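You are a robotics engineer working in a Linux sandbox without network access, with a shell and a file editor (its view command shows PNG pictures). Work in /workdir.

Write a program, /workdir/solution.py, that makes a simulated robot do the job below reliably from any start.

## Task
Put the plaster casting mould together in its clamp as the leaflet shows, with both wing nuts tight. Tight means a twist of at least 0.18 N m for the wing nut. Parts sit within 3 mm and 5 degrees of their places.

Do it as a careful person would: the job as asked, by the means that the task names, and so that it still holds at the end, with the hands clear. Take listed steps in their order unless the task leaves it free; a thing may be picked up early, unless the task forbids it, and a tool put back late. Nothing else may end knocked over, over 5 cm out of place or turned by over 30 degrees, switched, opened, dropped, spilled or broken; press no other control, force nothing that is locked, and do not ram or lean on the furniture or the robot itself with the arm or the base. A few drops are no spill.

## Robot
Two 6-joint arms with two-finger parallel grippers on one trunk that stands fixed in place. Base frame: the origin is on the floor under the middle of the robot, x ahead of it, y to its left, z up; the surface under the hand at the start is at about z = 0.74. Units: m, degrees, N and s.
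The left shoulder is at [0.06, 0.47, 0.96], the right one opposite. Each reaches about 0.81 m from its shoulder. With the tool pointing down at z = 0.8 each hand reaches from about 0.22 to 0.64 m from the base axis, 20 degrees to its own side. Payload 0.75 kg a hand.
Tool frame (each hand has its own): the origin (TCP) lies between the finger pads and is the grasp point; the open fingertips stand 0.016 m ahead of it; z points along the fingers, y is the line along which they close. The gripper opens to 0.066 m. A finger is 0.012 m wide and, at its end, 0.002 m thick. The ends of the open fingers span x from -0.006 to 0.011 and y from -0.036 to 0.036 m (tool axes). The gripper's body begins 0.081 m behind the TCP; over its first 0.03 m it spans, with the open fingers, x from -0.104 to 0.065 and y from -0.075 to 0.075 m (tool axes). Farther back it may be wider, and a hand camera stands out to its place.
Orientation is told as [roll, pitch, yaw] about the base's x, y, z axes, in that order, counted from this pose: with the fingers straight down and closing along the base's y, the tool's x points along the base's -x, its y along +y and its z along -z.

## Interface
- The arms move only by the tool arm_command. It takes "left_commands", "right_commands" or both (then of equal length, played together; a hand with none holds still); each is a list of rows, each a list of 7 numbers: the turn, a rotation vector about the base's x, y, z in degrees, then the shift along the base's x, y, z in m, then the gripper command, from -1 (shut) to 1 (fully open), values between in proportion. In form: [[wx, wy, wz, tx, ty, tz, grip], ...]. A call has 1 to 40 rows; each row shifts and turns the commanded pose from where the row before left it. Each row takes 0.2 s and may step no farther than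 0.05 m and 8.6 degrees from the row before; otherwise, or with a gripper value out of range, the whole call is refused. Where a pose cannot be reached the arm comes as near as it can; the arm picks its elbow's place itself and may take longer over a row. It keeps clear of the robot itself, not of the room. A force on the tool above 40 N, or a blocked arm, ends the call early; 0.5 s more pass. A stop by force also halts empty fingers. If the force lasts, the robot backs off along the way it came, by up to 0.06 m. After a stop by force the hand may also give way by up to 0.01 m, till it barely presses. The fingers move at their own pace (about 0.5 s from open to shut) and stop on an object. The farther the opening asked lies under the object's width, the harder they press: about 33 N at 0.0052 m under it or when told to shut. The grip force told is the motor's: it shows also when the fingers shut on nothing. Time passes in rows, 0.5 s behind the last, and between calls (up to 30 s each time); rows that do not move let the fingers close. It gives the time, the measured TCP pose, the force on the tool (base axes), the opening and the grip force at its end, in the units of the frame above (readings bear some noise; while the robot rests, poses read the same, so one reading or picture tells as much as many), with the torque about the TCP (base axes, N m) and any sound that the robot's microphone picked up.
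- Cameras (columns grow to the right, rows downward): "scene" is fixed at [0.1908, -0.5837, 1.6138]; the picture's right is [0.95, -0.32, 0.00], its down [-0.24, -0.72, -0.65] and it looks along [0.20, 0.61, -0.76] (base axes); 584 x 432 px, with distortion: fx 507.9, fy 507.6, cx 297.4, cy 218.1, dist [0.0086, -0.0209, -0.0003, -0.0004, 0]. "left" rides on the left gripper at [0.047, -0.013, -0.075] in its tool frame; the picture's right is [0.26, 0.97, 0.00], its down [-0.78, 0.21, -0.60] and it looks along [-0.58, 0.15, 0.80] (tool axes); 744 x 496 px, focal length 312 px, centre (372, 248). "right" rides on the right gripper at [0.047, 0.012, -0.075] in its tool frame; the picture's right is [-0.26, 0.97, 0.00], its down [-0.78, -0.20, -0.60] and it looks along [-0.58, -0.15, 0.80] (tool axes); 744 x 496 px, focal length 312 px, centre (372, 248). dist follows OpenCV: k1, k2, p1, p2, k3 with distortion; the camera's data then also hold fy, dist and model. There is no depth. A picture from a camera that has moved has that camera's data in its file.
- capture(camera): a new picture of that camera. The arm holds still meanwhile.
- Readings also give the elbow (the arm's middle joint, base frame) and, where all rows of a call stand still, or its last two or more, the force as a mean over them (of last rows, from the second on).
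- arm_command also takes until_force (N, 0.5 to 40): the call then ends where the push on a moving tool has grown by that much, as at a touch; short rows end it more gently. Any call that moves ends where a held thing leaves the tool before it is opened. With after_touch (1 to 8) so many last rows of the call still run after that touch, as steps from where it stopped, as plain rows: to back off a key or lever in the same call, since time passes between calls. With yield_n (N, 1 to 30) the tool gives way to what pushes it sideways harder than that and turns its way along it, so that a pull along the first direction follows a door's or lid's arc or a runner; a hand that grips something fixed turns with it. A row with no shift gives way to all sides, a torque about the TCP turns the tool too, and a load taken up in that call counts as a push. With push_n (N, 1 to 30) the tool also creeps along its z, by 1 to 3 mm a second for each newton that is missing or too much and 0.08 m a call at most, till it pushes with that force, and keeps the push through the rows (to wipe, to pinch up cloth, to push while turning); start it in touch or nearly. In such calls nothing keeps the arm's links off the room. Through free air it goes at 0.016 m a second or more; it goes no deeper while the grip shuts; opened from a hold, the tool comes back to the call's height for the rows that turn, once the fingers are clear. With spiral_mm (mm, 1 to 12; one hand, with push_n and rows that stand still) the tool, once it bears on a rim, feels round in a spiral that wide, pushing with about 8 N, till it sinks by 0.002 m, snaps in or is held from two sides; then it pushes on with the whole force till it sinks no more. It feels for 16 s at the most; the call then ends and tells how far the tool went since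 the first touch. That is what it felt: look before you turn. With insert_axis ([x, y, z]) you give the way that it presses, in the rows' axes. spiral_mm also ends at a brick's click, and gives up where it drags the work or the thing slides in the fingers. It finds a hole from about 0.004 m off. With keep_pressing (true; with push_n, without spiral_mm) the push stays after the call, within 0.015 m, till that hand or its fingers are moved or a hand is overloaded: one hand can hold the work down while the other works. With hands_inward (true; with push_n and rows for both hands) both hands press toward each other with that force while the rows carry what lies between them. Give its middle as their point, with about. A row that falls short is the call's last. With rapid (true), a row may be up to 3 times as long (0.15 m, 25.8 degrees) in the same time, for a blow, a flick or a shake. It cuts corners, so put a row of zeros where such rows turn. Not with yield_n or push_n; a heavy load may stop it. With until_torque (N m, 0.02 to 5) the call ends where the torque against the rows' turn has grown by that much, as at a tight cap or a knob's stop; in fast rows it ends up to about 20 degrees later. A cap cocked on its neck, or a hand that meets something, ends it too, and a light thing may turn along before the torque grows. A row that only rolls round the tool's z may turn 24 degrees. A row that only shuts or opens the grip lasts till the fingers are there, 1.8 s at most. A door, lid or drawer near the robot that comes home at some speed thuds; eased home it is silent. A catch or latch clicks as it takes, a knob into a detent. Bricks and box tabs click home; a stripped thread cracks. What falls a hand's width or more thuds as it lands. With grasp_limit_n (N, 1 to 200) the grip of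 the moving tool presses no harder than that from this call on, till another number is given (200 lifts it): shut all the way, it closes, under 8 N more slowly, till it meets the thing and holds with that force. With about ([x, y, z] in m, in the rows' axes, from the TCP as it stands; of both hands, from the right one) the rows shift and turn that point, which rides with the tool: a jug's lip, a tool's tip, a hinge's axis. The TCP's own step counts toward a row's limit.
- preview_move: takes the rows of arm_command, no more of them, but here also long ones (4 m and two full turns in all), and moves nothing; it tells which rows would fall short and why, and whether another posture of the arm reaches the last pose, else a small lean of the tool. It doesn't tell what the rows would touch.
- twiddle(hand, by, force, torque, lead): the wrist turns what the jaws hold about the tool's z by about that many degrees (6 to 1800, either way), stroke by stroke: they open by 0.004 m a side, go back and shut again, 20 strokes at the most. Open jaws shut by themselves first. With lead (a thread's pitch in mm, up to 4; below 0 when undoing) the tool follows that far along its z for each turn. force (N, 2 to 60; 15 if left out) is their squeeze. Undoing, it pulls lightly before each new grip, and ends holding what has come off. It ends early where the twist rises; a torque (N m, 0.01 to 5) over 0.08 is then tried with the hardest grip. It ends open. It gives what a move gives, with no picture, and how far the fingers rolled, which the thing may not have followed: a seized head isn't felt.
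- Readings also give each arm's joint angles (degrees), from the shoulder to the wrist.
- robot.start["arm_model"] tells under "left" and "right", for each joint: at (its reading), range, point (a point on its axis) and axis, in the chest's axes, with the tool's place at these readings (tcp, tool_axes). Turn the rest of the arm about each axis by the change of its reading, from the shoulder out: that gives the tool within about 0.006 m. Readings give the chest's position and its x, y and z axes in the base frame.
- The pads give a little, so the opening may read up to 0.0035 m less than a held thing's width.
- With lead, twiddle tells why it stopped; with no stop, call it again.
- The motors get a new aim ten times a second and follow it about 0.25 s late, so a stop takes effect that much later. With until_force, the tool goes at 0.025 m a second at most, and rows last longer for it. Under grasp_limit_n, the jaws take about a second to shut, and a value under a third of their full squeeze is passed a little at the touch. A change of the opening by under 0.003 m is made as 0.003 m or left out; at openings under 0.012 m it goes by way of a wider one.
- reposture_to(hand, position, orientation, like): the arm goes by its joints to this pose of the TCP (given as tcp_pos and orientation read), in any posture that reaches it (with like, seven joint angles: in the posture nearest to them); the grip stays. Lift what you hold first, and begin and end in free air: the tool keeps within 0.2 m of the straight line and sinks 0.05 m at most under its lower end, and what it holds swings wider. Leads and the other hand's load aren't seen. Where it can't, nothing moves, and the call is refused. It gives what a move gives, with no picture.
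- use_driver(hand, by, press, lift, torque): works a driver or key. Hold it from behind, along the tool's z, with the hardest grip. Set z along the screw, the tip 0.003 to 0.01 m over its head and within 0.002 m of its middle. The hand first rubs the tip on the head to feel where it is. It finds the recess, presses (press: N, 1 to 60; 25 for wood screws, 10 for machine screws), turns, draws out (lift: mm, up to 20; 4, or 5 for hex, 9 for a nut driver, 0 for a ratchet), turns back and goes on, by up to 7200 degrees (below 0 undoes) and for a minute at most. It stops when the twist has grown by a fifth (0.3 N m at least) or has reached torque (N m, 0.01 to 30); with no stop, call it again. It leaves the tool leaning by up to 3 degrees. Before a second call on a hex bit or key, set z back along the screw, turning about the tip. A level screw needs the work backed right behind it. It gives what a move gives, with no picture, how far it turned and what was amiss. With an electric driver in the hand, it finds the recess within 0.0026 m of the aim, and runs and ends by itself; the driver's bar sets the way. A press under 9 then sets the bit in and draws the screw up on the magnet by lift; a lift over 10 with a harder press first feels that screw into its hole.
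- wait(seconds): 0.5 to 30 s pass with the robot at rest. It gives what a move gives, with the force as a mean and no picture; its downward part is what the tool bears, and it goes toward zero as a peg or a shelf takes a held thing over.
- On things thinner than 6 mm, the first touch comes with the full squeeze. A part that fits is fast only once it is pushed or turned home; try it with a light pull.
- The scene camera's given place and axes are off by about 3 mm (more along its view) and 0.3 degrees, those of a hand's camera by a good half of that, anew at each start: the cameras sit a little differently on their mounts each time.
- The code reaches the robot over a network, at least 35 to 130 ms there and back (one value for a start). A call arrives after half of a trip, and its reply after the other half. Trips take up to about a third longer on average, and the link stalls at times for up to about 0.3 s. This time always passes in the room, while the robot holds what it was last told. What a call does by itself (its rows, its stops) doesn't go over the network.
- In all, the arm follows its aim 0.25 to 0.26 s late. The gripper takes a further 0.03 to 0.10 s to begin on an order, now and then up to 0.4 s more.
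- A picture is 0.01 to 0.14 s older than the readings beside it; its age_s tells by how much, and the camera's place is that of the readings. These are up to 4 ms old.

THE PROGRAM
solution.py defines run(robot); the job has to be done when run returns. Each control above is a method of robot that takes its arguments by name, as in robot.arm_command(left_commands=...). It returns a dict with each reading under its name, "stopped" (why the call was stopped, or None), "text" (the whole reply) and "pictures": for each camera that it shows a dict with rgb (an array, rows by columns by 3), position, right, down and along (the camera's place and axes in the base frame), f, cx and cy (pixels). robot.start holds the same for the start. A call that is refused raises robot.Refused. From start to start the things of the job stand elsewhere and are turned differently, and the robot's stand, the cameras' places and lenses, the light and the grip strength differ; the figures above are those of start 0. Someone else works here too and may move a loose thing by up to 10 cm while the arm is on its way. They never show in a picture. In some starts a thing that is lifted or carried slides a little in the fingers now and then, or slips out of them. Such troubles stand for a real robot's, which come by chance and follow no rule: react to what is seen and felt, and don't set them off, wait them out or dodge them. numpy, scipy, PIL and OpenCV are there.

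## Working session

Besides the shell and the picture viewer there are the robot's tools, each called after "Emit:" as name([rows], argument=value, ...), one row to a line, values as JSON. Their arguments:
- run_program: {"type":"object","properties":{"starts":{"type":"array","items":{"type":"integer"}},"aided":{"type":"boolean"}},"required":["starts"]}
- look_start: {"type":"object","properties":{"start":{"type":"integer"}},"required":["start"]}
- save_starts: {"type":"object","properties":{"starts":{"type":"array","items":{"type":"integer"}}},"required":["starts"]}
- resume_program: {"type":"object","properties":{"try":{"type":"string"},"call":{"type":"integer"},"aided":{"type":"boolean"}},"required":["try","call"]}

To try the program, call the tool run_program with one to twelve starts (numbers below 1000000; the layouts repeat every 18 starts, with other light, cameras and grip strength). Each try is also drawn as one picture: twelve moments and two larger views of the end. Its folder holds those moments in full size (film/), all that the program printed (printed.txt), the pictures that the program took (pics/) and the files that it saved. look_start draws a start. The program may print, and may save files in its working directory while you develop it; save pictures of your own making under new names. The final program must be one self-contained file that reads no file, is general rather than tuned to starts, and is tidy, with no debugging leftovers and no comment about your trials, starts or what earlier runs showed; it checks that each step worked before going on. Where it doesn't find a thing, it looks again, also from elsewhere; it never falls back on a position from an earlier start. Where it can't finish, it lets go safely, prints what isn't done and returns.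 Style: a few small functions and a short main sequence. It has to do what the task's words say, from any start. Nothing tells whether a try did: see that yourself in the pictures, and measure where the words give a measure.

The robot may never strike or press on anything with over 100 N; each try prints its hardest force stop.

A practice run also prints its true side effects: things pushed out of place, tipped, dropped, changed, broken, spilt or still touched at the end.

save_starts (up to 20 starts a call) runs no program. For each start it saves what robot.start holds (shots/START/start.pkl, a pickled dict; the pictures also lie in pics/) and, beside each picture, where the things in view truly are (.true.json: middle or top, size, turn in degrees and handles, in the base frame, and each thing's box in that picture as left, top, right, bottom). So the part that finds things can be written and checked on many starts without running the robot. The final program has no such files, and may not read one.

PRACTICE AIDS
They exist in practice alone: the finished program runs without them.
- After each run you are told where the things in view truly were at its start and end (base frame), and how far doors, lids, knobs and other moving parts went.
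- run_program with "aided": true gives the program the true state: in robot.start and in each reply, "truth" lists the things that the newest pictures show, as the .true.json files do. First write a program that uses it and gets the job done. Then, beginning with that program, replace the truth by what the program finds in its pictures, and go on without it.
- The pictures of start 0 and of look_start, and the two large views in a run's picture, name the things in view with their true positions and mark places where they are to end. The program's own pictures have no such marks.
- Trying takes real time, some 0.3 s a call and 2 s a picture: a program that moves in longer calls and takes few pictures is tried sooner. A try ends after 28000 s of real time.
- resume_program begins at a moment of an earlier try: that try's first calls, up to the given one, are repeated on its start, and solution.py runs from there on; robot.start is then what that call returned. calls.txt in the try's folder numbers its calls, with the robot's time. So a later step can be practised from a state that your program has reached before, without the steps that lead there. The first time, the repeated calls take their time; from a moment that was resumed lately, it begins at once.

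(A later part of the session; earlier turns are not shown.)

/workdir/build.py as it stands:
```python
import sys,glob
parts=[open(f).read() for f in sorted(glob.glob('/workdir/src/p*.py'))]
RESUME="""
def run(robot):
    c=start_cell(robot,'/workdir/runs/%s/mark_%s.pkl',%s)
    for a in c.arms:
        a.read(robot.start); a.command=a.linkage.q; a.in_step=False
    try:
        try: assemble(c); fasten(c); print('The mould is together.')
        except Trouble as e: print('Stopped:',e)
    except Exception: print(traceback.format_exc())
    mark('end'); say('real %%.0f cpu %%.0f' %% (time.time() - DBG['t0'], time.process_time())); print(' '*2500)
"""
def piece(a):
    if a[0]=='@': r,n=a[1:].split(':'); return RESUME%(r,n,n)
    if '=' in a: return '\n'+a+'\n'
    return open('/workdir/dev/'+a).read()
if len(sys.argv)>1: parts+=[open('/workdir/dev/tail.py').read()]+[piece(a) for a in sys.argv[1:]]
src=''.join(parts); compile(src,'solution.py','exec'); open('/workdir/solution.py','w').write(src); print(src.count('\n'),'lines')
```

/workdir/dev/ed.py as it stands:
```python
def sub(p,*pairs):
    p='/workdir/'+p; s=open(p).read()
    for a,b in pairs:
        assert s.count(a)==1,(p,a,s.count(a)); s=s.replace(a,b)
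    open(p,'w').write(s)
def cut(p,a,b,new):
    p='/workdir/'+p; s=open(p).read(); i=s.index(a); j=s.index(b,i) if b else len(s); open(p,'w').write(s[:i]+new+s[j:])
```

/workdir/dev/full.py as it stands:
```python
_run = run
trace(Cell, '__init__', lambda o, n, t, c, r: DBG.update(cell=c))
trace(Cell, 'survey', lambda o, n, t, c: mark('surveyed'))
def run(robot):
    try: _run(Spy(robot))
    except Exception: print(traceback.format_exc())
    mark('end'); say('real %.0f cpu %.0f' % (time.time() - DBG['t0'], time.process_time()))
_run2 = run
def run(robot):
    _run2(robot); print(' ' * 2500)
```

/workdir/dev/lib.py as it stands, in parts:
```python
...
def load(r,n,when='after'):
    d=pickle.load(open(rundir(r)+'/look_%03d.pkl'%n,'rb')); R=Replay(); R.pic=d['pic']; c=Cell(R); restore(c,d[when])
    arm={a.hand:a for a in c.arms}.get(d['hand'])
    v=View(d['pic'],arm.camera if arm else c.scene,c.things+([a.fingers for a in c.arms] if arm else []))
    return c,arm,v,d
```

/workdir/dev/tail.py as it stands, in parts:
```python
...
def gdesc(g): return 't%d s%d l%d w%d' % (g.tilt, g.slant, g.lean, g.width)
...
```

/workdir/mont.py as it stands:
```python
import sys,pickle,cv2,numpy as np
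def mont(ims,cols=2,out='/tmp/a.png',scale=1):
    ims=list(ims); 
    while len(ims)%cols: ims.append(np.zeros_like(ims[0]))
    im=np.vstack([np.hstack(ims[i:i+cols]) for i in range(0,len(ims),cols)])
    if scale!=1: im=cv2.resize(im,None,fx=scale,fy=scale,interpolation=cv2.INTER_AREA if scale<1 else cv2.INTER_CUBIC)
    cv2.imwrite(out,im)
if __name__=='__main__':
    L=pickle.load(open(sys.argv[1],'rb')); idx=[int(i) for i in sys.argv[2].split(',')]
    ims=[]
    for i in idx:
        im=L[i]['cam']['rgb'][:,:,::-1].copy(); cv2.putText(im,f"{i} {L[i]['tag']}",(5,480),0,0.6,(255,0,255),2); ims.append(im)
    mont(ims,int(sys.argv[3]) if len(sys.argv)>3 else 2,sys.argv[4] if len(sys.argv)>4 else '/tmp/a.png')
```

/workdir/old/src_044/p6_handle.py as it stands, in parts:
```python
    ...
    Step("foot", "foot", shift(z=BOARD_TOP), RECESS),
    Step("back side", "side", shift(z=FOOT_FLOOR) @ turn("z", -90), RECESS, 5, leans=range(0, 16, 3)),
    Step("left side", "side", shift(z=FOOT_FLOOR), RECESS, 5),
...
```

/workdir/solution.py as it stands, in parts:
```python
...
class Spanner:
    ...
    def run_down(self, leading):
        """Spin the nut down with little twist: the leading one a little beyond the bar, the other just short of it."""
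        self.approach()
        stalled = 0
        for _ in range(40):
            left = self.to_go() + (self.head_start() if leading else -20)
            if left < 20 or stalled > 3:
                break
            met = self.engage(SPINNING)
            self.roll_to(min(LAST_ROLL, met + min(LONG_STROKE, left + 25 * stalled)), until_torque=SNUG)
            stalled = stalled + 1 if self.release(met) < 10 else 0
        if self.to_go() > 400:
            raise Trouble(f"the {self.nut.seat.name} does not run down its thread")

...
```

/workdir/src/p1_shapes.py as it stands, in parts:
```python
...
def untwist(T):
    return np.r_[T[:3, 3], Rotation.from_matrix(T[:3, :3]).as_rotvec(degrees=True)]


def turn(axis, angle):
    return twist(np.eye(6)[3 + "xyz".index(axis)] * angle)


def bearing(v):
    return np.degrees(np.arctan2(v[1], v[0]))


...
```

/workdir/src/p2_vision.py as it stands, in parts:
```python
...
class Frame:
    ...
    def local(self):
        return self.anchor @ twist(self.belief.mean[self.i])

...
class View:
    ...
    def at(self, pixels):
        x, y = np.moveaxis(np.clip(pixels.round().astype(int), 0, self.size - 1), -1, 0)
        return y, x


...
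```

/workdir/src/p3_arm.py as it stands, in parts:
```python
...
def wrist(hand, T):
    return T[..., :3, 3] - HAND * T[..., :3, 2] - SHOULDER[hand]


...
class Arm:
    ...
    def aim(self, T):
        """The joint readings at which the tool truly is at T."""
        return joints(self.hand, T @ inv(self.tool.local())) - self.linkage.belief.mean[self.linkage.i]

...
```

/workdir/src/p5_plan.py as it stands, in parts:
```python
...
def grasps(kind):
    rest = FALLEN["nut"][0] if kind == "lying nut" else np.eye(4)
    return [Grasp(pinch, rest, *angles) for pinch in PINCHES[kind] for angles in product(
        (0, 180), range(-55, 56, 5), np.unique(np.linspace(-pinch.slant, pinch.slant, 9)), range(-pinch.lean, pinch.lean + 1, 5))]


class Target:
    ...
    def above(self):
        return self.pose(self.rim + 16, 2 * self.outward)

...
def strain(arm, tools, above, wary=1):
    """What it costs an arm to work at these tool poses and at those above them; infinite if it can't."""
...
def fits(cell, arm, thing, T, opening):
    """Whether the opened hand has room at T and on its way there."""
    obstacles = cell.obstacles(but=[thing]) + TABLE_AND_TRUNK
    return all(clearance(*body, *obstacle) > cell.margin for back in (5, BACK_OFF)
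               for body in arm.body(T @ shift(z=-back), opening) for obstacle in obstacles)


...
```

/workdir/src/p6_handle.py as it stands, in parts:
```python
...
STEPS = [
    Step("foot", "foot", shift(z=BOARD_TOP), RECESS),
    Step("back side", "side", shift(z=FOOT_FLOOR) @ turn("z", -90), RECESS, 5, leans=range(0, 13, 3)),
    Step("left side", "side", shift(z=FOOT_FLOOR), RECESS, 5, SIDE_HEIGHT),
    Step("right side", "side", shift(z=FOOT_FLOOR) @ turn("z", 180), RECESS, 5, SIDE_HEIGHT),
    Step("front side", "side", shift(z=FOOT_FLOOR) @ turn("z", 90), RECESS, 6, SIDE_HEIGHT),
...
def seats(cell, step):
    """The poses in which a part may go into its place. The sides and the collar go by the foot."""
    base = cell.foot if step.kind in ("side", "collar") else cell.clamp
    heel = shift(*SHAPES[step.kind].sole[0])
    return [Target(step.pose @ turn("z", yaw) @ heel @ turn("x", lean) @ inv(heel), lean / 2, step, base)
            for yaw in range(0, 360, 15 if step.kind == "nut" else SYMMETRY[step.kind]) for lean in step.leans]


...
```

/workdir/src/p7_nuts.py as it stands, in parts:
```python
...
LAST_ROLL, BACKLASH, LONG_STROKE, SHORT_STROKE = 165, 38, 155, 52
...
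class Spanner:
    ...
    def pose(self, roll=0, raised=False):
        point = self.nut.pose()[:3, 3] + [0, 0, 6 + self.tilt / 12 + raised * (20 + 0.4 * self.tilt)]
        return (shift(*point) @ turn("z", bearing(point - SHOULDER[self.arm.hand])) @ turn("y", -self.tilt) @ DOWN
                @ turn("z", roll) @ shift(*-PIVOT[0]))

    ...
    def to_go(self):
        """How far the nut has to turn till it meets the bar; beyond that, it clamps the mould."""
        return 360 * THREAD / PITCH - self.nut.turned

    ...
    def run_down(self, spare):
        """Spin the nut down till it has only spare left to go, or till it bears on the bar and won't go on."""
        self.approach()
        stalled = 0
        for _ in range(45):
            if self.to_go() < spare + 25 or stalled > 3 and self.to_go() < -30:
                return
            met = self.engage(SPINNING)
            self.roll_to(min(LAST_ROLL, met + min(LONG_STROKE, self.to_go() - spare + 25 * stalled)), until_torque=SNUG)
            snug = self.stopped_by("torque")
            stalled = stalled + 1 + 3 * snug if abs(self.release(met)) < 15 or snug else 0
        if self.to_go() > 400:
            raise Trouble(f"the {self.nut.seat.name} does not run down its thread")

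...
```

```bash
cd /workdir/dev; python - <<'EOF'
from ed import *
sub('src/p7_nuts.py',
('''            if self.to_go() < spare + 25 or stalled > 3 and self.to_go() < -30:
                return
''','''            left = self.to_go() - spare
            if left < (210 if stalled > 3 else 25):
                return
'''),
("min(LONG_STROKE, self.to_go() - spare + 25 * stalled)","min(LONG_STROKE, left + 25 * stalled)"),
("or till it bears on the bar and won't go on.","or till it won't go on in the last half turn."))
EOF
cat lib.py | head -40; grep -n "held\|settle" ../runs/070_start145/printed.txt | sed -n 12,40p | cut -c1-190
```

```text
import sys,os,glob,pickle,json,time
os.environ.setdefault('OMP_NUM_THREADS','1'); os.environ.setdefault('OPENBLAS_NUM_THREADS','1')
for f in sorted(glob.glob('/workdir/src/p*.py')): exec(compile(open(f).read(),f,'exec'))
np.set_printoptions(linewidth=200,suppress=True,precision=2)
sys.path.insert(0,'/workdir')
from mont import mont
def draw(view,z=1,things=None):
    im=cv2.resize(np.ascontiguousarray(view.rgb[:,:,::-1]).astype(np.uint8),None,fx=z,fy=z,interpolation=cv2.INTER_CUBIC)
    for t in things or view.known():
        o=Outline(view,t,2000); off,sure=o.match(1.5)
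        for p,a,b in zip(o.pixels,off,sure): cv2.circle(im,tuple(((p+.5)*z-.5).round().astype(int)),1 if z>1 else 0,(255,0,0) if abs(a)<1.5 and b>.15 else (0,0,255),-1)
    return im
def truths(s):
    out={}
    for f in sorted(glob.glob(f'/workdir/shots/{s}/pics/*.true.json')):
        for x in json.load(open(f))['things']: out[(x['name'],tuple(x['centre']))]=x
    return [(x['name'].split()[-1],x['centre'][0]*1000,x['centre'][1]*1000,x['yaw']) for x in out.values()]
exec(compile(open('/workdir/dev/tail.py').read(),'tail.py','exec'))
if not os.environ.get("LOUD"): say=lambda *a:0
def rundir(r):
    r=str(r).split('.'); return glob.glob('/workdir/runs/%03d_start%s'%(int(r[0]),r[1] if len(r)>1 else '*'))[0]
class Replay:
    Refused=KeyError
    def __init__(s): s.start=pickle.load(open('/workdir/shots/0/start.pkl','rb')); s.pic=None
    def capture(s,camera): return {'pictures':{camera:s.pic}}
def load(r,n,when='after'):
    d=pickle.load(open(rundir(r)+'/look_%03d.pkl'%n,'rb')); R=Replay(); R.pic=d['pic']; c=Cell(R); restore(c,d[when])
    arm={a.hand:a for a in c.arms}.get(d['hand'])
    v=View(d['pic'],arm.camera if arm else c.scene,c.things+([a.fingers for a in c.arms] if arm else []))
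    return c,arm,v,d
41:[77 181s]   held w 41.0 sc 0.9111834168434143 [ -11.6   -0.1   34.6   53.9   -0.5 -169.5] off [-0.6 -3.  17.6] rot [-0.4 -0.3  0. ] err [4.2 1.3 0.1]
42:[80 188s]   settle 3 calls miss [-0.4  0.5 -0.5] max 0.7 q [  46.   62.   43.  -30.   55. -117.]
45:[83 189s]   held w 41.0 sc 0.914893627166748 [ -11.6   -0.1   34.5   53.8   -0.9 -169.5] off [ 0.8 -2.1  3.6] rot [-0.4 -0.1 -0.2] err [3.6 1.1 0.1]
48:[86 196s]   held w 41.0 sc 0.8667384386062622 [ -11.5   -0.    34.3   53.2   -1.2 -169.3] off [ 0.7 -1.  -0.1] rot [ 0.3 -0.2 -0.1] err [3.5 1.  0.4]
55:[96 219s]   settle 1 calls miss [-0.8 -2.1  1.9] max 2.3 q [  59.   45.   71.  -26.   45. -131.]
57:[99 222s]   settle 2 calls miss [-0.9  0.8  0.5] max 1.2 q [  59.   49.   67.  -26.   45. -131.]
59:[102 224s]   held w 16.9 sc 0.771571695804596 [ -26.2   40.3   60.4   43.4   -7.  -172.1] err [4.1 0.3 0. ]
64:[106 239s]   held w 16.5 sc 0.8210241794586182 [ -25.8   39.4   61.5   42.6   -5.5 -172.4] off [ 0.1 -0.8 14.9] rot [0.  1.2 0.6] err [ 5.8  2.2 -0.1]
65:[108 242s]   settle 2 calls miss [-0.2  0.1 -0.5] max 0.4 q [ 46.  50.  62.   1.  96. -10.]
67:[109 242s]   held w 16.5 sc 0.7977316975593567 [ -25.7   39.3   61.7   42.3   -5.2 -172.5] off [0.6 0.  9.8] rot [-0.1  0.1  0.2] err [ 5.7  2.1 -0.2]
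68:[110 244s]   settle 1 calls miss [-0.5  0.1 -2.4] max 1.1 q [ 46.  50.  63.   1.  96. -10.]
74:[117 257s]   settle 1 calls miss [1.6 0.4 1.4] max 1.7 q [ 47.  55.  50.   1. 106. -13.]
76:[119 259s]   settle 1 calls miss [0.2 0.1 0.8] max 0.4 q [ 47.  53.  57.   0. 101. -13.]
78:[122 261s]   held w 15.8 sc 0.7675001621246338 [ -24.3   39.6   66.1   40.2   -5.6 -172.7] err [5.4 1.8 0.6]
83:[124 265s]   held w 15.8 sc 0.7708492279052734 [ -23.3   39.9   65.7   39.1   -6.2 -173.1] off [-0.1 -2.6 18.6] rot [ 0.8 -0.  -0.5] err [5.9 1.9 1.6]
84:[125 267s]   settle 1 calls miss [ 0.6 -0.3 -1.3] max 1.0 q [46. 48. 65.  1. 94. -9.]
86:[126 267s]   held w 15.8 sc 0.7392363548278809 [ -23.1   39.7   65.7   38.7   -6.1 -173.1] off [-0.6  0.2 10.5] rot [0.  0.2 0.4] err [5.6 2.2 2.5]
87:[128 270s]   settle 2 calls miss [ 0.  -0.9  1.2] max 1.1 q [46. 48. 65.  1. 93. -9.]
93:[135 283s]   settle 1 calls miss [ 0.2 -0.7  0.5] max 0.8 q [ 47.  55.  51.   0. 105. -13.]
95:[137 285s]   settle 1 calls miss [0.8 0.3 0.5] max 0.9 q [ 47.  54.  57.   0. 100. -13.]
97:[140 288s]   held w 17.5 sc 0.8220677971839905 [ -26.    42.4   58.3   44.6  -10.8 -170.3] err [ 5.9  1.4 -0.6]
102:[147 307s]   held w 16.5 sc 0.930232584476471 [ -23.5   38.3   63.4   39.    -4.2 -172.3] off [14.4 -4.  25.1] rot [-3.9 -3.7  1.1] err [4.  1.1 0.8]
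107:[150 327s]   held w 16.3 sc 0.7445957064628601 [ -23.2   38.3   63.6   38.9   -4.1 -172.6] off [ 1.3  2.6 19.3] rot [ 0.3  0.2 -0.8] err [6.5 1.4 0.3]
108:[151 330s]   settle 1 calls miss [ 1.  -2.1  0.8] max 2.4 q [47. 48. 65.  0. 93. -8.]
110:[152 330s]   held w 16.3 sc 0.7420400381088257 [ -23.    38.3   63.6   38.7   -4.1 -172.6] off [0.1 1.9 7.9] rot [0.4 0.2 0.2] err [ 6.2  1.6 -0.1]
111:[153 332s]   settle 1 calls miss [0.6 0.7 1. ] max 1.3 q [47. 48. 66.  1. 92. -8.]
117:[161 350s]   settle 1 calls miss [ 1.4 -0.4  2.4] max 1.7 q [ 47.  55.  50.   0. 106. -13.]
119:[165 354s]   settle 3 calls miss [ 1.6 -0.  -0.3] max 1.6 q [ 47.  53.  57.   0. 101. -13.]
121:[168 356s]   held w 15.6 sc 0.8457962274551392 [ -28.1   40.    67.4   45.    -4.9 -172.7] err [ 5.9  1.1 -0.8]
```

```bash
cd /workdir/dev; grep -n "look" ../runs/070_start145/printed.txt | sed -n 22,34p | cut -c1-60; cat > t31.py <<'EOF'
from lib import *
c,arm,v,d=load('70.145',int(sys.argv[1]))
arm=c.arms[0]; th=arm.load or c.things[5]
S=seats(c,STEPS[1]); c.margin=1
print([untwist(t.local).round(1) for t in S])
for g in grasps('side'):
    if g.slant==0 and g.lean in(0,-5,-10,5,10) and abs(g.tilt)>=15 and g.cost<30 and abs(g.at[2,3]-53-5.5*abs(np.sin(np.radians(g.tilt))))<1:
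        r=[]
        for t in S[2:]:
            T=t.pose()@g.pose; A=t.above()@g.pose
            r.append('%.0f/%.0f%s%s'%(norm(wrist('left',T)),norm(wrist('left',A)),'' if fits(c,arm,th,T,28) else 'X','' if np.isfinite(strain(arm,T,A)) else '-'))
        if min(float(x.split('/')[0]) for x in r)<612: print(gdesc(g),'%.0f'%bearing(g.at[:3,0]),r,'%.1f'%(g.cost+g.awkward))
if arm.load:
    for t in S: print([norm(wrist('left',P@inv(th.local()))).round() for P in (t.pose(),t.above())], arm.aim(t.above()@inv(th.local())))
EOF
python t31.py 32
```

```text
35:[71 172s] look 22 left cl92 le84 fo10 nu87 jump [ 1.7 -0.
36:[72 172s] look 23 right cl55 le84 fo24 co96 ba82 si95 si8
39:[76 181s] look 24 left cl85 le84 fo91 nu90 jump [ 1.1  0.
40:[77 181s] look 25 right cl59 le84 fo52 co93 ba81 si93 si9
43:[82 189s] look 26 left cl93 le84 fo91 jump [ 0.8  0.2 -0.
44:[83 189s] look 27 right cl68 le84 fo74 co78 si95 si84 jum
46:[85 196s] look 28 left cl85 le84 fo85 jump [ 1.9  0.  -0.
47:[86 196s] look 29 right cl66 le84 fo84 co66 si94 si80 jum
49:[89 201s] look 30 left cl85 le84 fo81 si77 nu66 jump [ 1.
50:[90 201s] look 31 right cl70 le84 fo85 co95 ba90 si94 si9
54:[95 217s] look 32 left cl84 le84 si100 nu95 jump [ 2.  -0
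56:[97 219s] look 33 left cl80 le84 si99 jump [ 1.8 -0.3 -0.
58:[102 224s] look 34 left cl86 le84 fo87 si77 jump [ 0.3 -0
[array([  0.,   0.,  14.,   0.,   0., -90.]), array([  0. ,   0. ,  13.2,   2.4,  -2.4, -90. ]), array([  0.1,   0. ,  12.4,   4.7,  -4.7, -89.9]), array([  0.2,   0. ,  11.6,   7.1,  -7.1, -89.8]), array([  0.3,   0. ,  10.8,   9.4,  -9.4, -89.6])]
t-55 s0 l-10 w16 0 ['620/629X-', '611/620X-', '602/611X-'] 16.5
t-55 s0 l-5 w16 0 ['610/619X-', '601/610X-', '592/601X-'] 14.8
t-55 s0 l0 w16 0 ['600/609X-', '591/600X', '582/591X'] 13.1
t-55 s0 l5 w16 0 ['590/599X', '581/590X', '572/582X'] 14.8
t-55 s0 l10 w16 0 ['580/589X', '572/581X', '563/572X'] 16.5
t-50 s0 l-10 w16 0 ['626/636X-', '616/626X-', '607/616X-'] 12.4
t-50 s0 l-5 w16 0 ['614/624X-', '605/615X-', '595/605X-'] 10.7
t-50 s0 l0 w16 0 ['603/613X-', '594/604X-', '585/594X'] 9.0
t-50 s0 l5 w16 0 ['592/602X-', '583/593X', '574/583X'] 10.7
t-50 s0 l10 w16 0 ['581/591X', '572/582X', '563/573X'] 12.4
t-45 s0 l-5 w16 0 ['620/631X-', '610/621X-', '600/610X-'] 7.4
t-45 s0 l0 w16 0 ['608/618X-', '598/608X-', '588/598X'] 5.8
t-45 s0 l5 w16 0 ['596/606X-', '586/596X', '576/586X'] 7.4
t-45 s0 l10 w16 0 ['584/594X', '575/585X', '565/575X'] 9.1
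t-40 s0 l-5 w16 0 ['627/638-', '616/627X-', '606/617X-'] 5.0
t-40 s0 l0 w16 0 ['614/625X-', '604/614X-', '593/604X-'] 3.3
t-40 s0 l5 w16 0 ['601/612X-', '591/601X-', '581/591X'] 5.0
t-40 s0 l10 w16 0 ['588/599X', '578/589X', '568/579X'] 6.7
t-35 s0 l0 w16 0 ['621/632X-', '610/621X-', '599/610X-'] 1.8
t-35 s0 l5 w16 0 ['607/618X-', '597/607X-', '586/597X'] 3.4
t-35 s0 l10 w16 0 ['594/605X-', '583/594X', '573/584X'] 5.1
t-30 s0 l0 w16 0 ['629/640X-', '618/629X-', '607/618X-'] 1.0
t-30 s0 l5 w16 0 ['614/625X-', '604/614X-', '593/604X-'] 2.7
t-30 s0 l10 w16 0 ['601/611X-', '590/601X', '579/590X'] 4.3
t-25 s0 l5 w16 0 ['623/634X-', '612/623X-', '601/612X-'] 2.4
t-25 s0 l10 w16 0 ['608/619X-', '597/608X-', '587/597X'] 4.0
t-20 s0 l5 w16 0 ['632/643X-', '621/632X-', '609/620X-'] 2.1
t-20 s0 l10 w16 0 ['617/628X-', '606/617X-', '595/606X-'] 3.8
t-15 s0 l10 w16 0 ['627/638-', '616/627-', '605/616-'] 3.6
t15 s0 l-10 w16 180 ['623/634-', '612/623-', '601/612-'] 3.6
t20 s0 l-10 w16 180 ['614/625-', '603/614-', '592/603-'] 3.8
t20 s0 l-5 w16 180 ['628/640-', '617/628-', '606/617-'] 2.1
t25 s0 l-10 w16 180 ['605/616-', '595/605-', '584/595'] 4.0
t25 s0 l-5 w16 180 ['620/631-', '609/620-', '598/609-'] 2.4
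t30 s0 l-10 w16 180 ['598/609-', '587/598', '577/587'] 4.3
t30 s0 l-5 w16 180 ['612/623-', '601/612-', '590/601'] 2.7
t30 s0 l0 w16 180 ['626/637-', '615/626-', '604/615-'] 1.0
t35 s0 l-10 w16 180 ['592/602X-', '581/592X', '571/582X'] 5.1
t35 s0 l-5 w16 180 ['605/616X-', '594/605X-', '584/594X'] 3.4
t35 s0 l0 w16 180 ['618/629-', '608/618-', '597/608-'] 1.8
t35 s0 l5 w16 180 ['632/643-', '621/632-', '610/621-'] 3.4
t40 s0 l-10 w16 180 ['587/597X', '577/587X', '567/577X'] 6.7
t40 s0 l-5 w16 180 ['599/610X-', '589/599X', '579/589X'] 5.0
t40 s0 l0 w16 180 ['612/622X-', '601/612X-', '591/602X-'] 3.3
t40 s0 l5 w16 180 ['624/635X-', '614/625X-', '604/614X-'] 5.0
t45 s0 l-10 w16 180 ['583/593X', '574/583X', '564/574X'] 9.1
t45 s0 l-5 w16 180 ['595/605X-', '585/595X', '575/585X'] 7.4
t45 s0 l0 w16 180 ['606/616X-', '596/607X-', '587/597X'] 5.8
t45 s0 l5 w16 180 ['618/628X-', '608/618X-', '598/608X-'] 7.4
t45 s0 l10 w16 180 ['630/640X-', '620/630X-', '610/620X-'] 9.1
t50 s0 l-10 w16 180 ['581/590X', '572/581X', '563/572X'] 12.4
t50 s0 l-5 w16 180 ['591/601X', '582/592X', '573/583X'] 10.7
t50 s0 l0 w16 180 ['602/612X-', '593/602X-', '584/593X'] 9.0
t50 s0 l5 w16 180 ['613/622X-', '603/613X-', '594/604X-'] 10.7
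t50 s0 l10 w16 180 ['624/633X-', '614/624X-', '605/615X-'] 12.4
t55 s0 l-10 w16 180 ['580/589X', '572/581X', '563/572X'] 16.5
t55 s0 l-5 w16 180 ['589/598X', '581/590X', '572/581X'] 14.8
t55 s0 l0 w16 180 ['599/608X-', '590/599X', '582/591X'] 13.1
t55 s0 l5 w16 180 ['608/618X-', '600/609X-', '591/600X'] 14.8
t55 s0 l10 w16 180 ['618/627X-', '609/619X-', '601/610X-'] 16.5
```

```bash
cd /workdir/dev; python - <<'EOF'
from ed import *
sub('src/p6_handle.py',("leans=range(0, 13, 3)","leans=range(0, 16, 3)"))
EOF
cd ..; python build.py full.py; sed -n 8,125p src/p7_nuts.py
```

```text
2010 lines
LAST_ROLL, BACKLASH, LONG_STROKE, SHORT_STROKE = 165, 38, 155, 52
SNUG, TIGHT = 0.3, 0.68


class Spanner:
    """Turns a wing nut by pushing on its wings with both fingertips, which works with a tilted hand too."""

    def __init__(self, cell, nut):
        self.cell, self.nut, self.stays, self.resists = cell, nut, False, False
        for self.tilt, self.arm in product(range(4, 50, 3), cell.arms):
            if np.isfinite(strain(self.arm, self.pose(), self.pose(raised=True))):
                return
        raise Trouble(f"the {nut.seat.name} is out of reach")

    def pose(self, roll=0, raised=False):
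        point = self.nut.pose()[:3, 3] + [0, 0, 6 + self.tilt / 12 + raised * (20 + 0.4 * self.tilt)]
        return (shift(*point) @ turn("z", bearing(point - SHOULDER[self.arm.hand])) @ turn("y", -self.tilt) @ DOWN
                @ turn("z", roll) @ shift(*-PIVOT[0]))

    def roll(self):
        return SIGNS[self.arm.hand][5] * self.arm.linkage.q[5]

    def roll_to(self, roll, **options):
        goal = np.r_[self.arm.command[:5], SIGNS[self.arm.hand][5] * roll]
        self.arm.send(self.arm.rows(goal, 1), **options)

    def torque(self):
        return -self.arm.tool.pose()[:3, 2] @ self.arm.reply[self.arm.hand + "_torque"]

    def stopped_by(self, cause):
        return cause in (self.arm.reply["stopped"] or "")

    def to_go(self):
        """How far the nut has to turn till it meets the bar; beyond that, it clamps the mould."""
        return 360 * THREAD / PITCH - self.nut.turned

    def look(self):
        """See where the nut is; it may have turned by any angle."""
        view, nut = self.cell.look(self.arm), self.nut
        if nut.score is not None and nut.score < 0.7:
            measure_from([view], nut, [nut.local() @ turn("z", a) for a in range(0, 180, 15)], PLAY["nut"])
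            if nut.score < 0.2:
                raise Trouble(f"the {nut.seat.name} is not to be seen on its rod")

    def approach(self):
        self.cell.park(but=self.arm)
        self.arm.opening = PASSING
        self.cell.travel(self.arm, self.pose(raised=True))
        self.look()

    def engage(self, opening):
        """Set the fingertips between the wings; gives the roll at which they will meet them."""
        wings = bearing(inv(self.pose())[:3, :3] @ self.nut.pose()[:3, 1])
        first = (wings + LAST_ROLL) % 180 - LAST_ROLL
        self.roll_to(first)
        self.arm.settle(self.pose(first), PIVOT, 1.3)
        self.arm.grip(opening)
        return first + BACKLASH

    def release(self, met):
        """Rise clear of the wings and look; gives how far the nut has turned."""
        nut, pushed = self.nut, max(0, self.roll() - met)
        before = bearing(nut.local()[:, 0])
        nut.put(nut.seat.pose @ shift(z=-PITCH * (nut.turned + pushed) / 360) @ turn("z", before - pushed),
                PLAY["nut"], self.cell.clamp)
        self.arm.opening = PASSING
        self.arm.slide(self.pose(self.roll() - 8, raised=True))
        self.arm.synchronise()
        self.look()
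        turned = (before - bearing(nut.local()[:, 0]) - pushed / 2 + 90) % 180 - 90 + pushed / 2
        nut.turned += turned
        return turned

    def run_down(self, spare):
        """Spin the nut down till it has only spare left to go, or till it won't go on in the last half turn."""
        self.approach()
        stalled = 0
        for _ in range(45):
            left = self.to_go() - spare
            if left < (210 if stalled > 3 else 25):
                return
            met = self.engage(SPINNING)
            self.roll_to(min(LAST_ROLL, met + min(LONG_STROKE, left + 25 * stalled)), until_torque=SNUG)
            snug = self.stopped_by("torque")
            stalled = stalled + 1 + 3 * snug if abs(self.release(met)) < 15 or snug else 0
        if self.to_go() > 400:
            raise Trouble(f"the {self.nut.seat.name} does not run down its thread")

    def tighten(self):
        """Make one short stroke in small steps, and note how the nut stands up to it. A tilted hand feels less."""
        self.approach()
        met = self.engage(TIGHTENING)
        self.arm.slide(shift(z=-SINK) @ self.arm.tool.pose())
        for roll in np.arange(met, met + SHORT_STROKE + 1, 4):
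            self.roll_to(roll)
            self.resists = self.torque() > TIGHT - self.tilt / 100
            if self.resists or self.stopped_by("force"):
                break
        self.stays = self.release(met) < 15

    def holds(self):
        """A tilted hand may slip off the wings short of the full twist; then the nut must be well beyond the bar."""
        return self.stays and self.to_go() < (10 if self.resists else -40)


def fasten(cell):
    """Run both nuts down and tighten them by turns; gives whether both hold.

    The nut that is harder to reach goes home first, while the other is just near enough to keep the bar from tipping.
    A much tilted hand may knock it half a turn back unseen, so it then goes on till the nut is felt to bear.
    """
    near, far = sorted((Spanner(cell, seated(cell, step)) for step in STEPS[-2:]), key=lambda spanner: spanner.tilt)
    try:
        for spanner, spare in ((near, 220), (far, -60 - 180 * (far.tilt > 14)), (near, 0)):
            spanner.run_down(spare)
        for spanner in [near, far] * 7:
            spanner.tighten()
            if near.holds() and far.holds() and (near.resists or far.resists):
```

Emit:
run_program(starts=[199,217,235,253,187,205,223,152,156,161,159,154], aided=true)

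```text
start 199: the program ran to its end; ended at 2983 s after 1851 calls; force stops 0; side effects: none; picture: runs/071_start199/film.png
truly, at the start (base frame, m): mould foot middle [0.481, 0.252, 0.754], turned 154.0 degrees; mould side middle [0.579, -0.137, 0.775], turned -86.0 degrees; mould side middle [0.432, -0.034, 0.775], turned 154.0 degrees; mould side middle [0.567, -0.354, 0.775], turned 164.0 degrees; mould side middle [0.323, -0.118, 0.775], turned -125.0 degrees; pouring collar middle [0.476, 0.444, 0.751], turned 51.0 degrees; clamp bar middle [0.661, 0.426, 0.746], turned 56.0 degrees; wing nut middle [0.597, -0.271, 0.75], turned 16.0 degrees; wing nut middle [0.445, 0.037, 0.75], turned 45.0 degrees
truly, at the end (base frame, m): mould foot middle [0.586, 0.05, 0.772], turned 90.0 degrees; mould side middle [0.556, 0.051, 0.807], turned -90.0 degrees; mould side middle [0.617, 0.051, 0.807], turned 90.0 degrees; mould side middle [0.586, 0.019, 0.807], turned 0.0 degrees; mould side middle [0.586, 0.081, 0.807], turned 180.0 degrees; pouring collar middle [0.586, 0.05, 0.847], turned -90.0 degrees; clamp bar middle [0.585, 0.051, 0.864], turned -89.0 degrees; wing nut middle [0.585, -0.035, 0.88], turned 80.0 degrees; wing nut middle [0.585, 0.135, 0.881], turned -144.0 degrees

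start 217: the program ran to its end; ended at 1835 s after 1085 calls; force stops 1, the hardest at 40 N; side effects: none; picture: runs/071_start217/film.png
truly, at the start (base frame, m): mould foot middle [0.481, 0.252, 0.754], turned 154.0 degrees; mould side middle [0.579, -0.138, 0.775], turned -86.0 degrees; mould side middle [0.432, -0.034, 0.775], turned 154.0 degrees; mould side middle [0.567, -0.354, 0.775], turned 164.0 degrees; mould side middle [0.323, -0.118, 0.775], turned -125.0 degrees; pouring collar middle [0.476, 0.444, 0.751], turned 51.0 degrees; clamp bar middle [0.661, 0.426, 0.746], turned 56.0 degrees; wing nut middle [0.597, -0.271, 0.75], turned 16.0 degrees; wing nut middle [0.445, 0.037, 0.75], turned 45.0 degrees
truly, at the end (base frame, m): mould foot middle [0.586, 0.05, 0.772], turned 90.0 degrees; mould side middle [0.556, 0.05, 0.807], turned -90.0 degrees; mould side middle [0.617, 0.049, 0.807], turned 90.0 degrees; mould side middle [0.586, 0.019, 0.807], turned 0.0 degrees; mould side middle [0.586, 0.08, 0.807], turned 179.0 degrees; pouring collar middle [0.587, 0.049, 0.847], turned -91.0 degrees; clamp bar middle [0.586, 0.05, 0.864], turned -90.0 degrees; wing nut middle [0.585, -0.035, 0.88], turned 151.0 degrees; wing nut middle [0.585, 0.135, 0.88], turned 70.0 degrees

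start 235: the program ran to its end; ended at 2555 s after 1617 calls; force stops 0; side effects: none; picture: runs/071_start235/film.png
truly, at the start (base frame, m): mould foot middle [0.481, 0.252, 0.754], turned 154.0 degrees; mould side middle [0.579, -0.137, 0.775], turned -86.0 degrees; mould side middle [0.432, -0.034, 0.775], turned 154.0 degrees; mould side middle [0.567, -0.354, 0.775], turned 164.0 degrees; mould side middle [0.323, -0.118, 0.775], turned -125.0 degrees; pouring collar middle [0.476, 0.444, 0.751], turned 51.0 degrees; clamp bar middle [0.661, 0.426, 0.746], turned 56.0 degrees; wing nut middle [0.597, -0.271, 0.75], turned 16.0 degrees; wing nut middle [0.445, 0.037, 0.75], turned 45.0 degrees
truly, at the end (base frame, m): mould foot middle [0.585, 0.05, 0.772], turned 90.0 degrees; mould side middle [0.556, 0.051, 0.807], turned -91.0 degrees; mould side middle [0.616, 0.05, 0.807], turned 90.0 degrees; mould side middle [0.586, 0.019, 0.807], turned -1.0 degrees; mould side middle [0.586, 0.081, 0.807], turned 179.0 degrees; pouring collar middle [0.585, 0.05, 0.847], turned -91.0 degrees; clamp bar middle [0.585, 0.051, 0.864], turned -91.0 degrees; wing nut middle [0.585, -0.035, 0.88], turned 87.0 degrees; wing nut middle [0.585, 0.135, 0.88], turned 66.0 degrees

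start 253: the program ran to its end; ended at 1461 s after 853 calls; force stops 0; side effects: none; picture: runs/071_start253/film.png
truly, at the start (base frame, m): mould foot middle [0.481, 0.252, 0.754], turned 154.0 degrees; mould side middle [0.579, -0.138, 0.775], turned -86.0 degrees; mould side middle [0.432, -0.034, 0.775], turned 154.0 degrees; mould side middle [0.567, -0.354, 0.775], turned 164.0 degrees; mould side middle [0.323, -0.118, 0.775], turned -125.0 degrees; pouring collar middle [0.476, 0.444, 0.751], turned 51.0 degrees; clamp bar middle [0.661, 0.426, 0.746], turned 56.0 degrees; wing nut middle [0.597, -0.271, 0.75], turned 16.0 degrees; wing nut middle [0.445, 0.037, 0.75], turned 45.0 degrees
truly, at the end (base frame, m): mould foot middle [0.586, 0.05, 0.772], turned 90.0 degrees; mould side middle [0.556, 0.049, 0.807], turned -90.0 degrees; mould side middle [0.617, 0.049, 0.807], turned 90.0 degrees; mould side middle [0.586, 0.019, 0.807], turned 0.0 degrees; mould side middle [0.586, 0.079, 0.807], turned 180.0 degrees; pouring collar middle [0.587, 0.05, 0.847], turned -90.0 degrees; clamp bar middle [0.585, 0.051, 0.864], turned -91.0 degrees; wing nut middle [0.585, -0.035, 0.88], turned -145.0 degrees; wing nut middle [0.585, 0.135, 0.88], turned 28.0 degrees

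start 187: the program ran to its end; ended at 1834 s after 1060 calls; force stops 0; side effects: none; picture: runs/071_start187/film.png
truly, at the start (base frame, m): mould foot middle [0.38, 0.238, 0.754], turned -66.0 degrees; mould side middle [0.527, -0.052, 0.775], turned -26.0 degrees; mould side middle [0.435, -0.244, 0.775], turned -134.0 degrees; mould side middle [0.542, -0.302, 0.775], turned -113.0 degrees; mould side middle [0.523, -0.153, 0.775], turned 109.0 degrees; pouring collar middle [0.527, 0.418, 0.751], turned -25.0 degrees; clamp bar middle [0.726, 0.434, 0.746], turned 58.0 degrees; wing nut middle [0.314, -0.046, 0.75], turned -65.0 degrees; wing nut middle [0.465, 0.099, 0.75], turned 22.0 degrees
truly, at the end (base frame, m): mould foot middle [0.585, 0.1, 0.772], turned -180.0 degrees; mould side middle [0.586, 0.069, 0.807], turned 0.0 degrees; mould side middle [0.556, 0.099, 0.807], turned -90.0 degrees; mould side middle [0.586, 0.13, 0.807], turned -179.0 degrees; pouring collar middle [0.585, 0.099, 0.847], turned 1.0 degrees; clamp bar middle [0.586, 0.101, 0.864], turned -90.0 degrees; wing nut middle [0.585, 0.015, 0.88], turned 60.0 degrees; wing nut middle [0.585, 0.185, 0.88], turned -38.0 degrees

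start 205: the program ran to its end; ended at 1886 s after 1091 calls; force stops 0; side effects: none; picture: runs/071_start205/film.png
truly, at the start (base frame, m): mould foot middle [0.38, 0.238, 0.754], turned -66.0 degrees; mould side middle [0.527, -0.052, 0.775], turned -26.0 degrees; mould side middle [0.435, -0.245, 0.775], turned -134.0 degrees; mould side middle [0.541, -0.302, 0.775], turned -113.0 degrees; mould side middle [0.523, -0.153, 0.775], turned 109.0 degrees; pouring collar middle [0.527, 0.418, 0.751], turned -25.0 degrees; clamp bar middle [0.726, 0.434, 0.746], turned 58.0 degrees; wing nut middle [0.314, -0.046, 0.75], turned -65.0 degrees; wing nut middle [0.465, 0.099, 0.75], turned 22.0 degrees
truly, at the end (base frame, m): mould foot middle [0.586, 0.1, 0.772], turned -180.0 degrees; mould side middle [0.586, 0.069, 0.807], turned 0.0 degrees; mould side middle [0.556, 0.099, 0.807], turned -89.0 degrees; mould side middle [0.616, 0.1, 0.807], turned 90.0 degrees; mould side middle [0.586, 0.13, 0.807], turned -179.0 degrees; pouring collar middle [0.587, 0.099, 0.847], turned 91.0 degrees; clamp bar middle [0.586, 0.101, 0.864], turned -90.0 degrees; wing nut middle [0.585, 0.185, 0.88], turned -105.0 degrees; wing nut middle [0.585, 0.015, 0.88], turned -102.0 degrees

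start 223: the program ran to its end; ended at 1565 s after 894 calls; force stops 0; side effects: none; picture: runs/071_start223/film.png
truly, at the start (base frame, m): mould foot middle [0.38, 0.238, 0.754], turned -66.0 degrees; mould side middle [0.527, -0.052, 0.775], turned -26.0 degrees; mould side middle [0.435, -0.245, 0.775], turned -134.0 degrees; mould side middle [0.541, -0.302, 0.775], turned -113.0 degrees; mould side middle [0.523, -0.153, 0.775], turned 109.0 degrees; pouring collar middle [0.527, 0.418, 0.751], turned -25.0 degrees; clamp bar middle [0.726, 0.434, 0.746], turned 58.0 degrees; wing nut middle [0.314, -0.046, 0.75], turned -65.0 degrees; wing nut middle [0.465, 0.099, 0.75], turned 22.0 degrees
truly, at the end (base frame, m): mould foot middle [0.586, 0.101, 0.772], turned -180.0 degrees; mould side middle [0.586, 0.07, 0.807], turned 0.0 degrees; mould side middle [0.556, 0.1, 0.807], turned -90.0 degrees; mould side middle [0.586, 0.13, 0.807], turned -180.0 degrees; pouring collar middle [0.586, 0.099, 0.847], turned 90.0 degrees; clamp bar middle [0.586, 0.101, 0.864], turned -90.0 degrees; wing nut middle [0.585, 0.185, 0.88], turned -104.0 degrees; wing nut middle [0.585, 0.015, 0.88], turned -29.0 degrees

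start 152: the program ran to its end; ended at 2026 s after 1087 calls; force stops 0; side effects: none; picture: runs/071_start152/film.png
truly, at the start (base frame, m): mould foot middle [0.36, -0.131, 0.754], turned 132.0 degrees; mould side middle [0.608, -0.47, 0.775], turned -87.0 degrees; mould side middle [0.486, -0.381, 0.775], turned -140.0 degrees; mould side middle [0.679, -0.237, 0.775], turned 89.0 degrees; mould side middle [0.317, -0.313, 0.775], turned 153.0 degrees; pouring collar middle [0.445, 0.29, 0.751], turned -69.0 degrees; clamp bar middle [0.664, 0.297, 0.746], turned -163.0 degrees; wing nut middle [0.372, -0.409, 0.75], turned 32.0 degrees; wing nut middle [0.492, -0.271, 0.75], turned -156.0 degrees
truly, at the end (base frame, m): mould foot middle [0.536, -0.05, 0.772], turned 90.0 degrees; mould side middle [0.566, -0.051, 0.807], turned 90.0 degrees; mould side middle [0.506, -0.051, 0.807], turned -90.0 degrees; mould side middle [0.536, -0.081, 0.807], turned 0.0 degrees; pouring collar middle [0.537, -0.051, 0.847], turned 0.0 degrees; clamp bar middle [0.535, -0.051, 0.864], turned -91.0 degrees; wing nut middle [0.535, -0.135, 0.88], turned 136.0 degrees; wing nut middle [0.535, 0.035, 0.88], turned 74.0 degrees

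start 156: the program ran to its end; ended at 1394 s after 807 calls; force stops 0; side effects: none; picture: runs/071_start156/film.png
truly, at the start (base frame, m): mould foot middle [0.393, 0.135, 0.754], turned -93.0 degrees; mould side middle [0.402, -0.267, 0.775], turned -141.0 degrees; mould side middle [0.329, -0.181, 0.775], turned 179.0 degrees; mould side middle [0.509, -0.277, 0.775], turned -68.0 degrees; mould side middle [0.72, -0.341, 0.775], turned -98.0 degrees; pouring collar middle [0.35, 0.292, 0.751], turned 39.0 degrees; clamp bar middle [0.613, 0.225, 0.746], turned -77.0 degrees; wing nut middle [0.444, -0.403, 0.75], turned 63.0 degrees; wing nut middle [0.42, 0.024, 0.75], turned -5.0 degrees
truly, at the end (base frame, m): mould foot middle [0.535, -0.05, 0.772], turned -180.0 degrees; mould side middle [0.535, -0.08, 0.807], turned 1.0 degrees; mould side middle [0.535, -0.019, 0.807], turned -180.0 degrees; mould side middle [0.505, -0.049, 0.807], turned -89.0 degrees; pouring collar middle [0.534, -0.05, 0.847], turned -179.0 degrees; clamp bar middle [0.536, -0.05, 0.864], turned -90.0 degrees; wing nut middle [0.535, -0.135, 0.88], turned 152.0 degrees; wing nut middle [0.535, 0.035, 0.88], turned -164.0 degrees

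start 161: the program ran to its end; ended at 1828 s after 1093 calls; force stops 0; side effects: none; picture: runs/071_start161/film.png
truly, at the start (base frame, m): mould foot middle [0.351, 0.178, 0.754], turned -90.0 degrees; mould side middle [0.366, -0.011, 0.775], turned 88.0 degrees; mould side middle [0.398, -0.245, 0.775], turned -180.0 degrees; mould side middle [0.657, -0.306, 0.775], turned -50.0 degrees; mould side middle [0.57, -0.222, 0.775], turned 104.0 degrees; pouring collar middle [0.421, 0.401, 0.751], turned -77.0 degrees; clamp bar middle [0.649, 0.328, 0.746], turned 102.0 degrees; wing nut middle [0.486, -0.156, 0.75], turned 117.0 degrees; wing nut middle [0.312, -0.142, 0.75], turned 11.0 degrees
truly, at the end (base frame, m): mould foot middle [0.536, 0.049, 0.772], turned 180.0 degrees; mould side middle [0.536, 0.019, 0.807], turned 0.0 degrees; mould side middle [0.506, 0.049, 0.807], turned -90.0 degrees; mould side middle [0.536, 0.079, 0.807], turned 180.0 degrees; pouring collar middle [0.537, 0.048, 0.847], turned 0.0 degrees; clamp bar middle [0.535, 0.049, 0.864], turned 89.0 degrees; wing nut middle [0.535, -0.035, 0.88], turned -37.0 degrees; wing nut middle [0.535, 0.135, 0.88], turned 91.0 degrees

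start 159: the program ran to its end; ended at 1935 s after 1142 calls; force stops 0; side effects: none; picture: runs/071_start159/film.png
truly, at the start (base frame, m): mould foot middle [0.329, 0.135, 0.754], turned -117.0 degrees; mould side middle [0.383, -0.308, 0.775], turned -115.0 degrees; mould side middle [0.492, -0.407, 0.775], turned -9.0 degrees; mould side middle [0.643, 0.017, 0.775], turned -74.0 degrees; mould side middle [0.487, -0.266, 0.775], turned 84.0 degrees; pouring collar middle [0.619, 0.528, 0.751], turned 133.0 degrees; clamp bar middle [0.612, 0.296, 0.746], turned -95.0 degrees; wing nut middle [0.516, -0.153, 0.75], turned 37.0 degrees; wing nut middle [0.309, -0.185, 0.75], turned 40.0 degrees
truly, at the end (base frame, m): mould foot middle [0.536, 0.05, 0.772], turned -180.0 degrees; mould side middle [0.506, 0.05, 0.807], turned -90.0 degrees; mould side middle [0.536, 0.08, 0.807], turned 180.0 degrees; mould side middle [0.536, 0.019, 0.807], turned 0.0 degrees; pouring collar middle [0.537, 0.05, 0.847], turned 0.0 degrees; clamp bar middle [0.535, 0.05, 0.864], turned -91.0 degrees; wing nut middle [0.535, 0.135, 0.88], turned 102.0 degrees; wing nut middle [0.535, -0.035, 0.88], turned 162.0 degrees

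start 154: the program ran to its end; ended at 689 s after 274 calls; force stops 0; side effects: none; picture: runs/071_start154/film.png
truly, at the start (base frame, m): mould foot middle [0.395, 0.312, 0.754], turned 6.0 degrees; mould side middle [0.518, -0.118, 0.775], turned 153.0 degrees; mould side middle [0.319, -0.031, 0.775], turned -29.0 degrees; mould side middle [0.625, 0.009, 0.775], turned 161.0 degrees; mould side middle [0.547, -0.284, 0.775], turned 32.0 degrees; pouring collar middle [0.409, 0.492, 0.751], turned 150.0 degrees; clamp bar middle [0.619, 0.442, 0.746], turned 97.0 degrees; wing nut middle [0.473, -0.222, 0.75], turned 94.0 degrees; wing nut middle [0.59, 0.094, 0.75], turned 59.0 degrees
truly, at the end (base frame, m): mould foot middle [0.486, 0.101, 0.772], turned 0.0 degrees; mould side middle [0.486, 0.071, 0.807], turned 0.0 degrees; mould side middle [0.516, 0.101, 0.807], turned 90.0 degrees; mould side middle [0.582, 0.003, 0.763], turned 90.0 degrees; mould side middle [0.485, 0.131, 0.807], turned 180.0 degrees; pouring collar middle [0.409, 0.492, 0.751], turned 150.0 degrees; clamp bar middle [0.619, 0.442, 0.746], turned 97.0 degrees; wing nut middle [0.473, -0.222, 0.75], turned 94.0 degrees; wing nut middle [0.535, 0.301, 0.75], turned 31.0 degrees
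```

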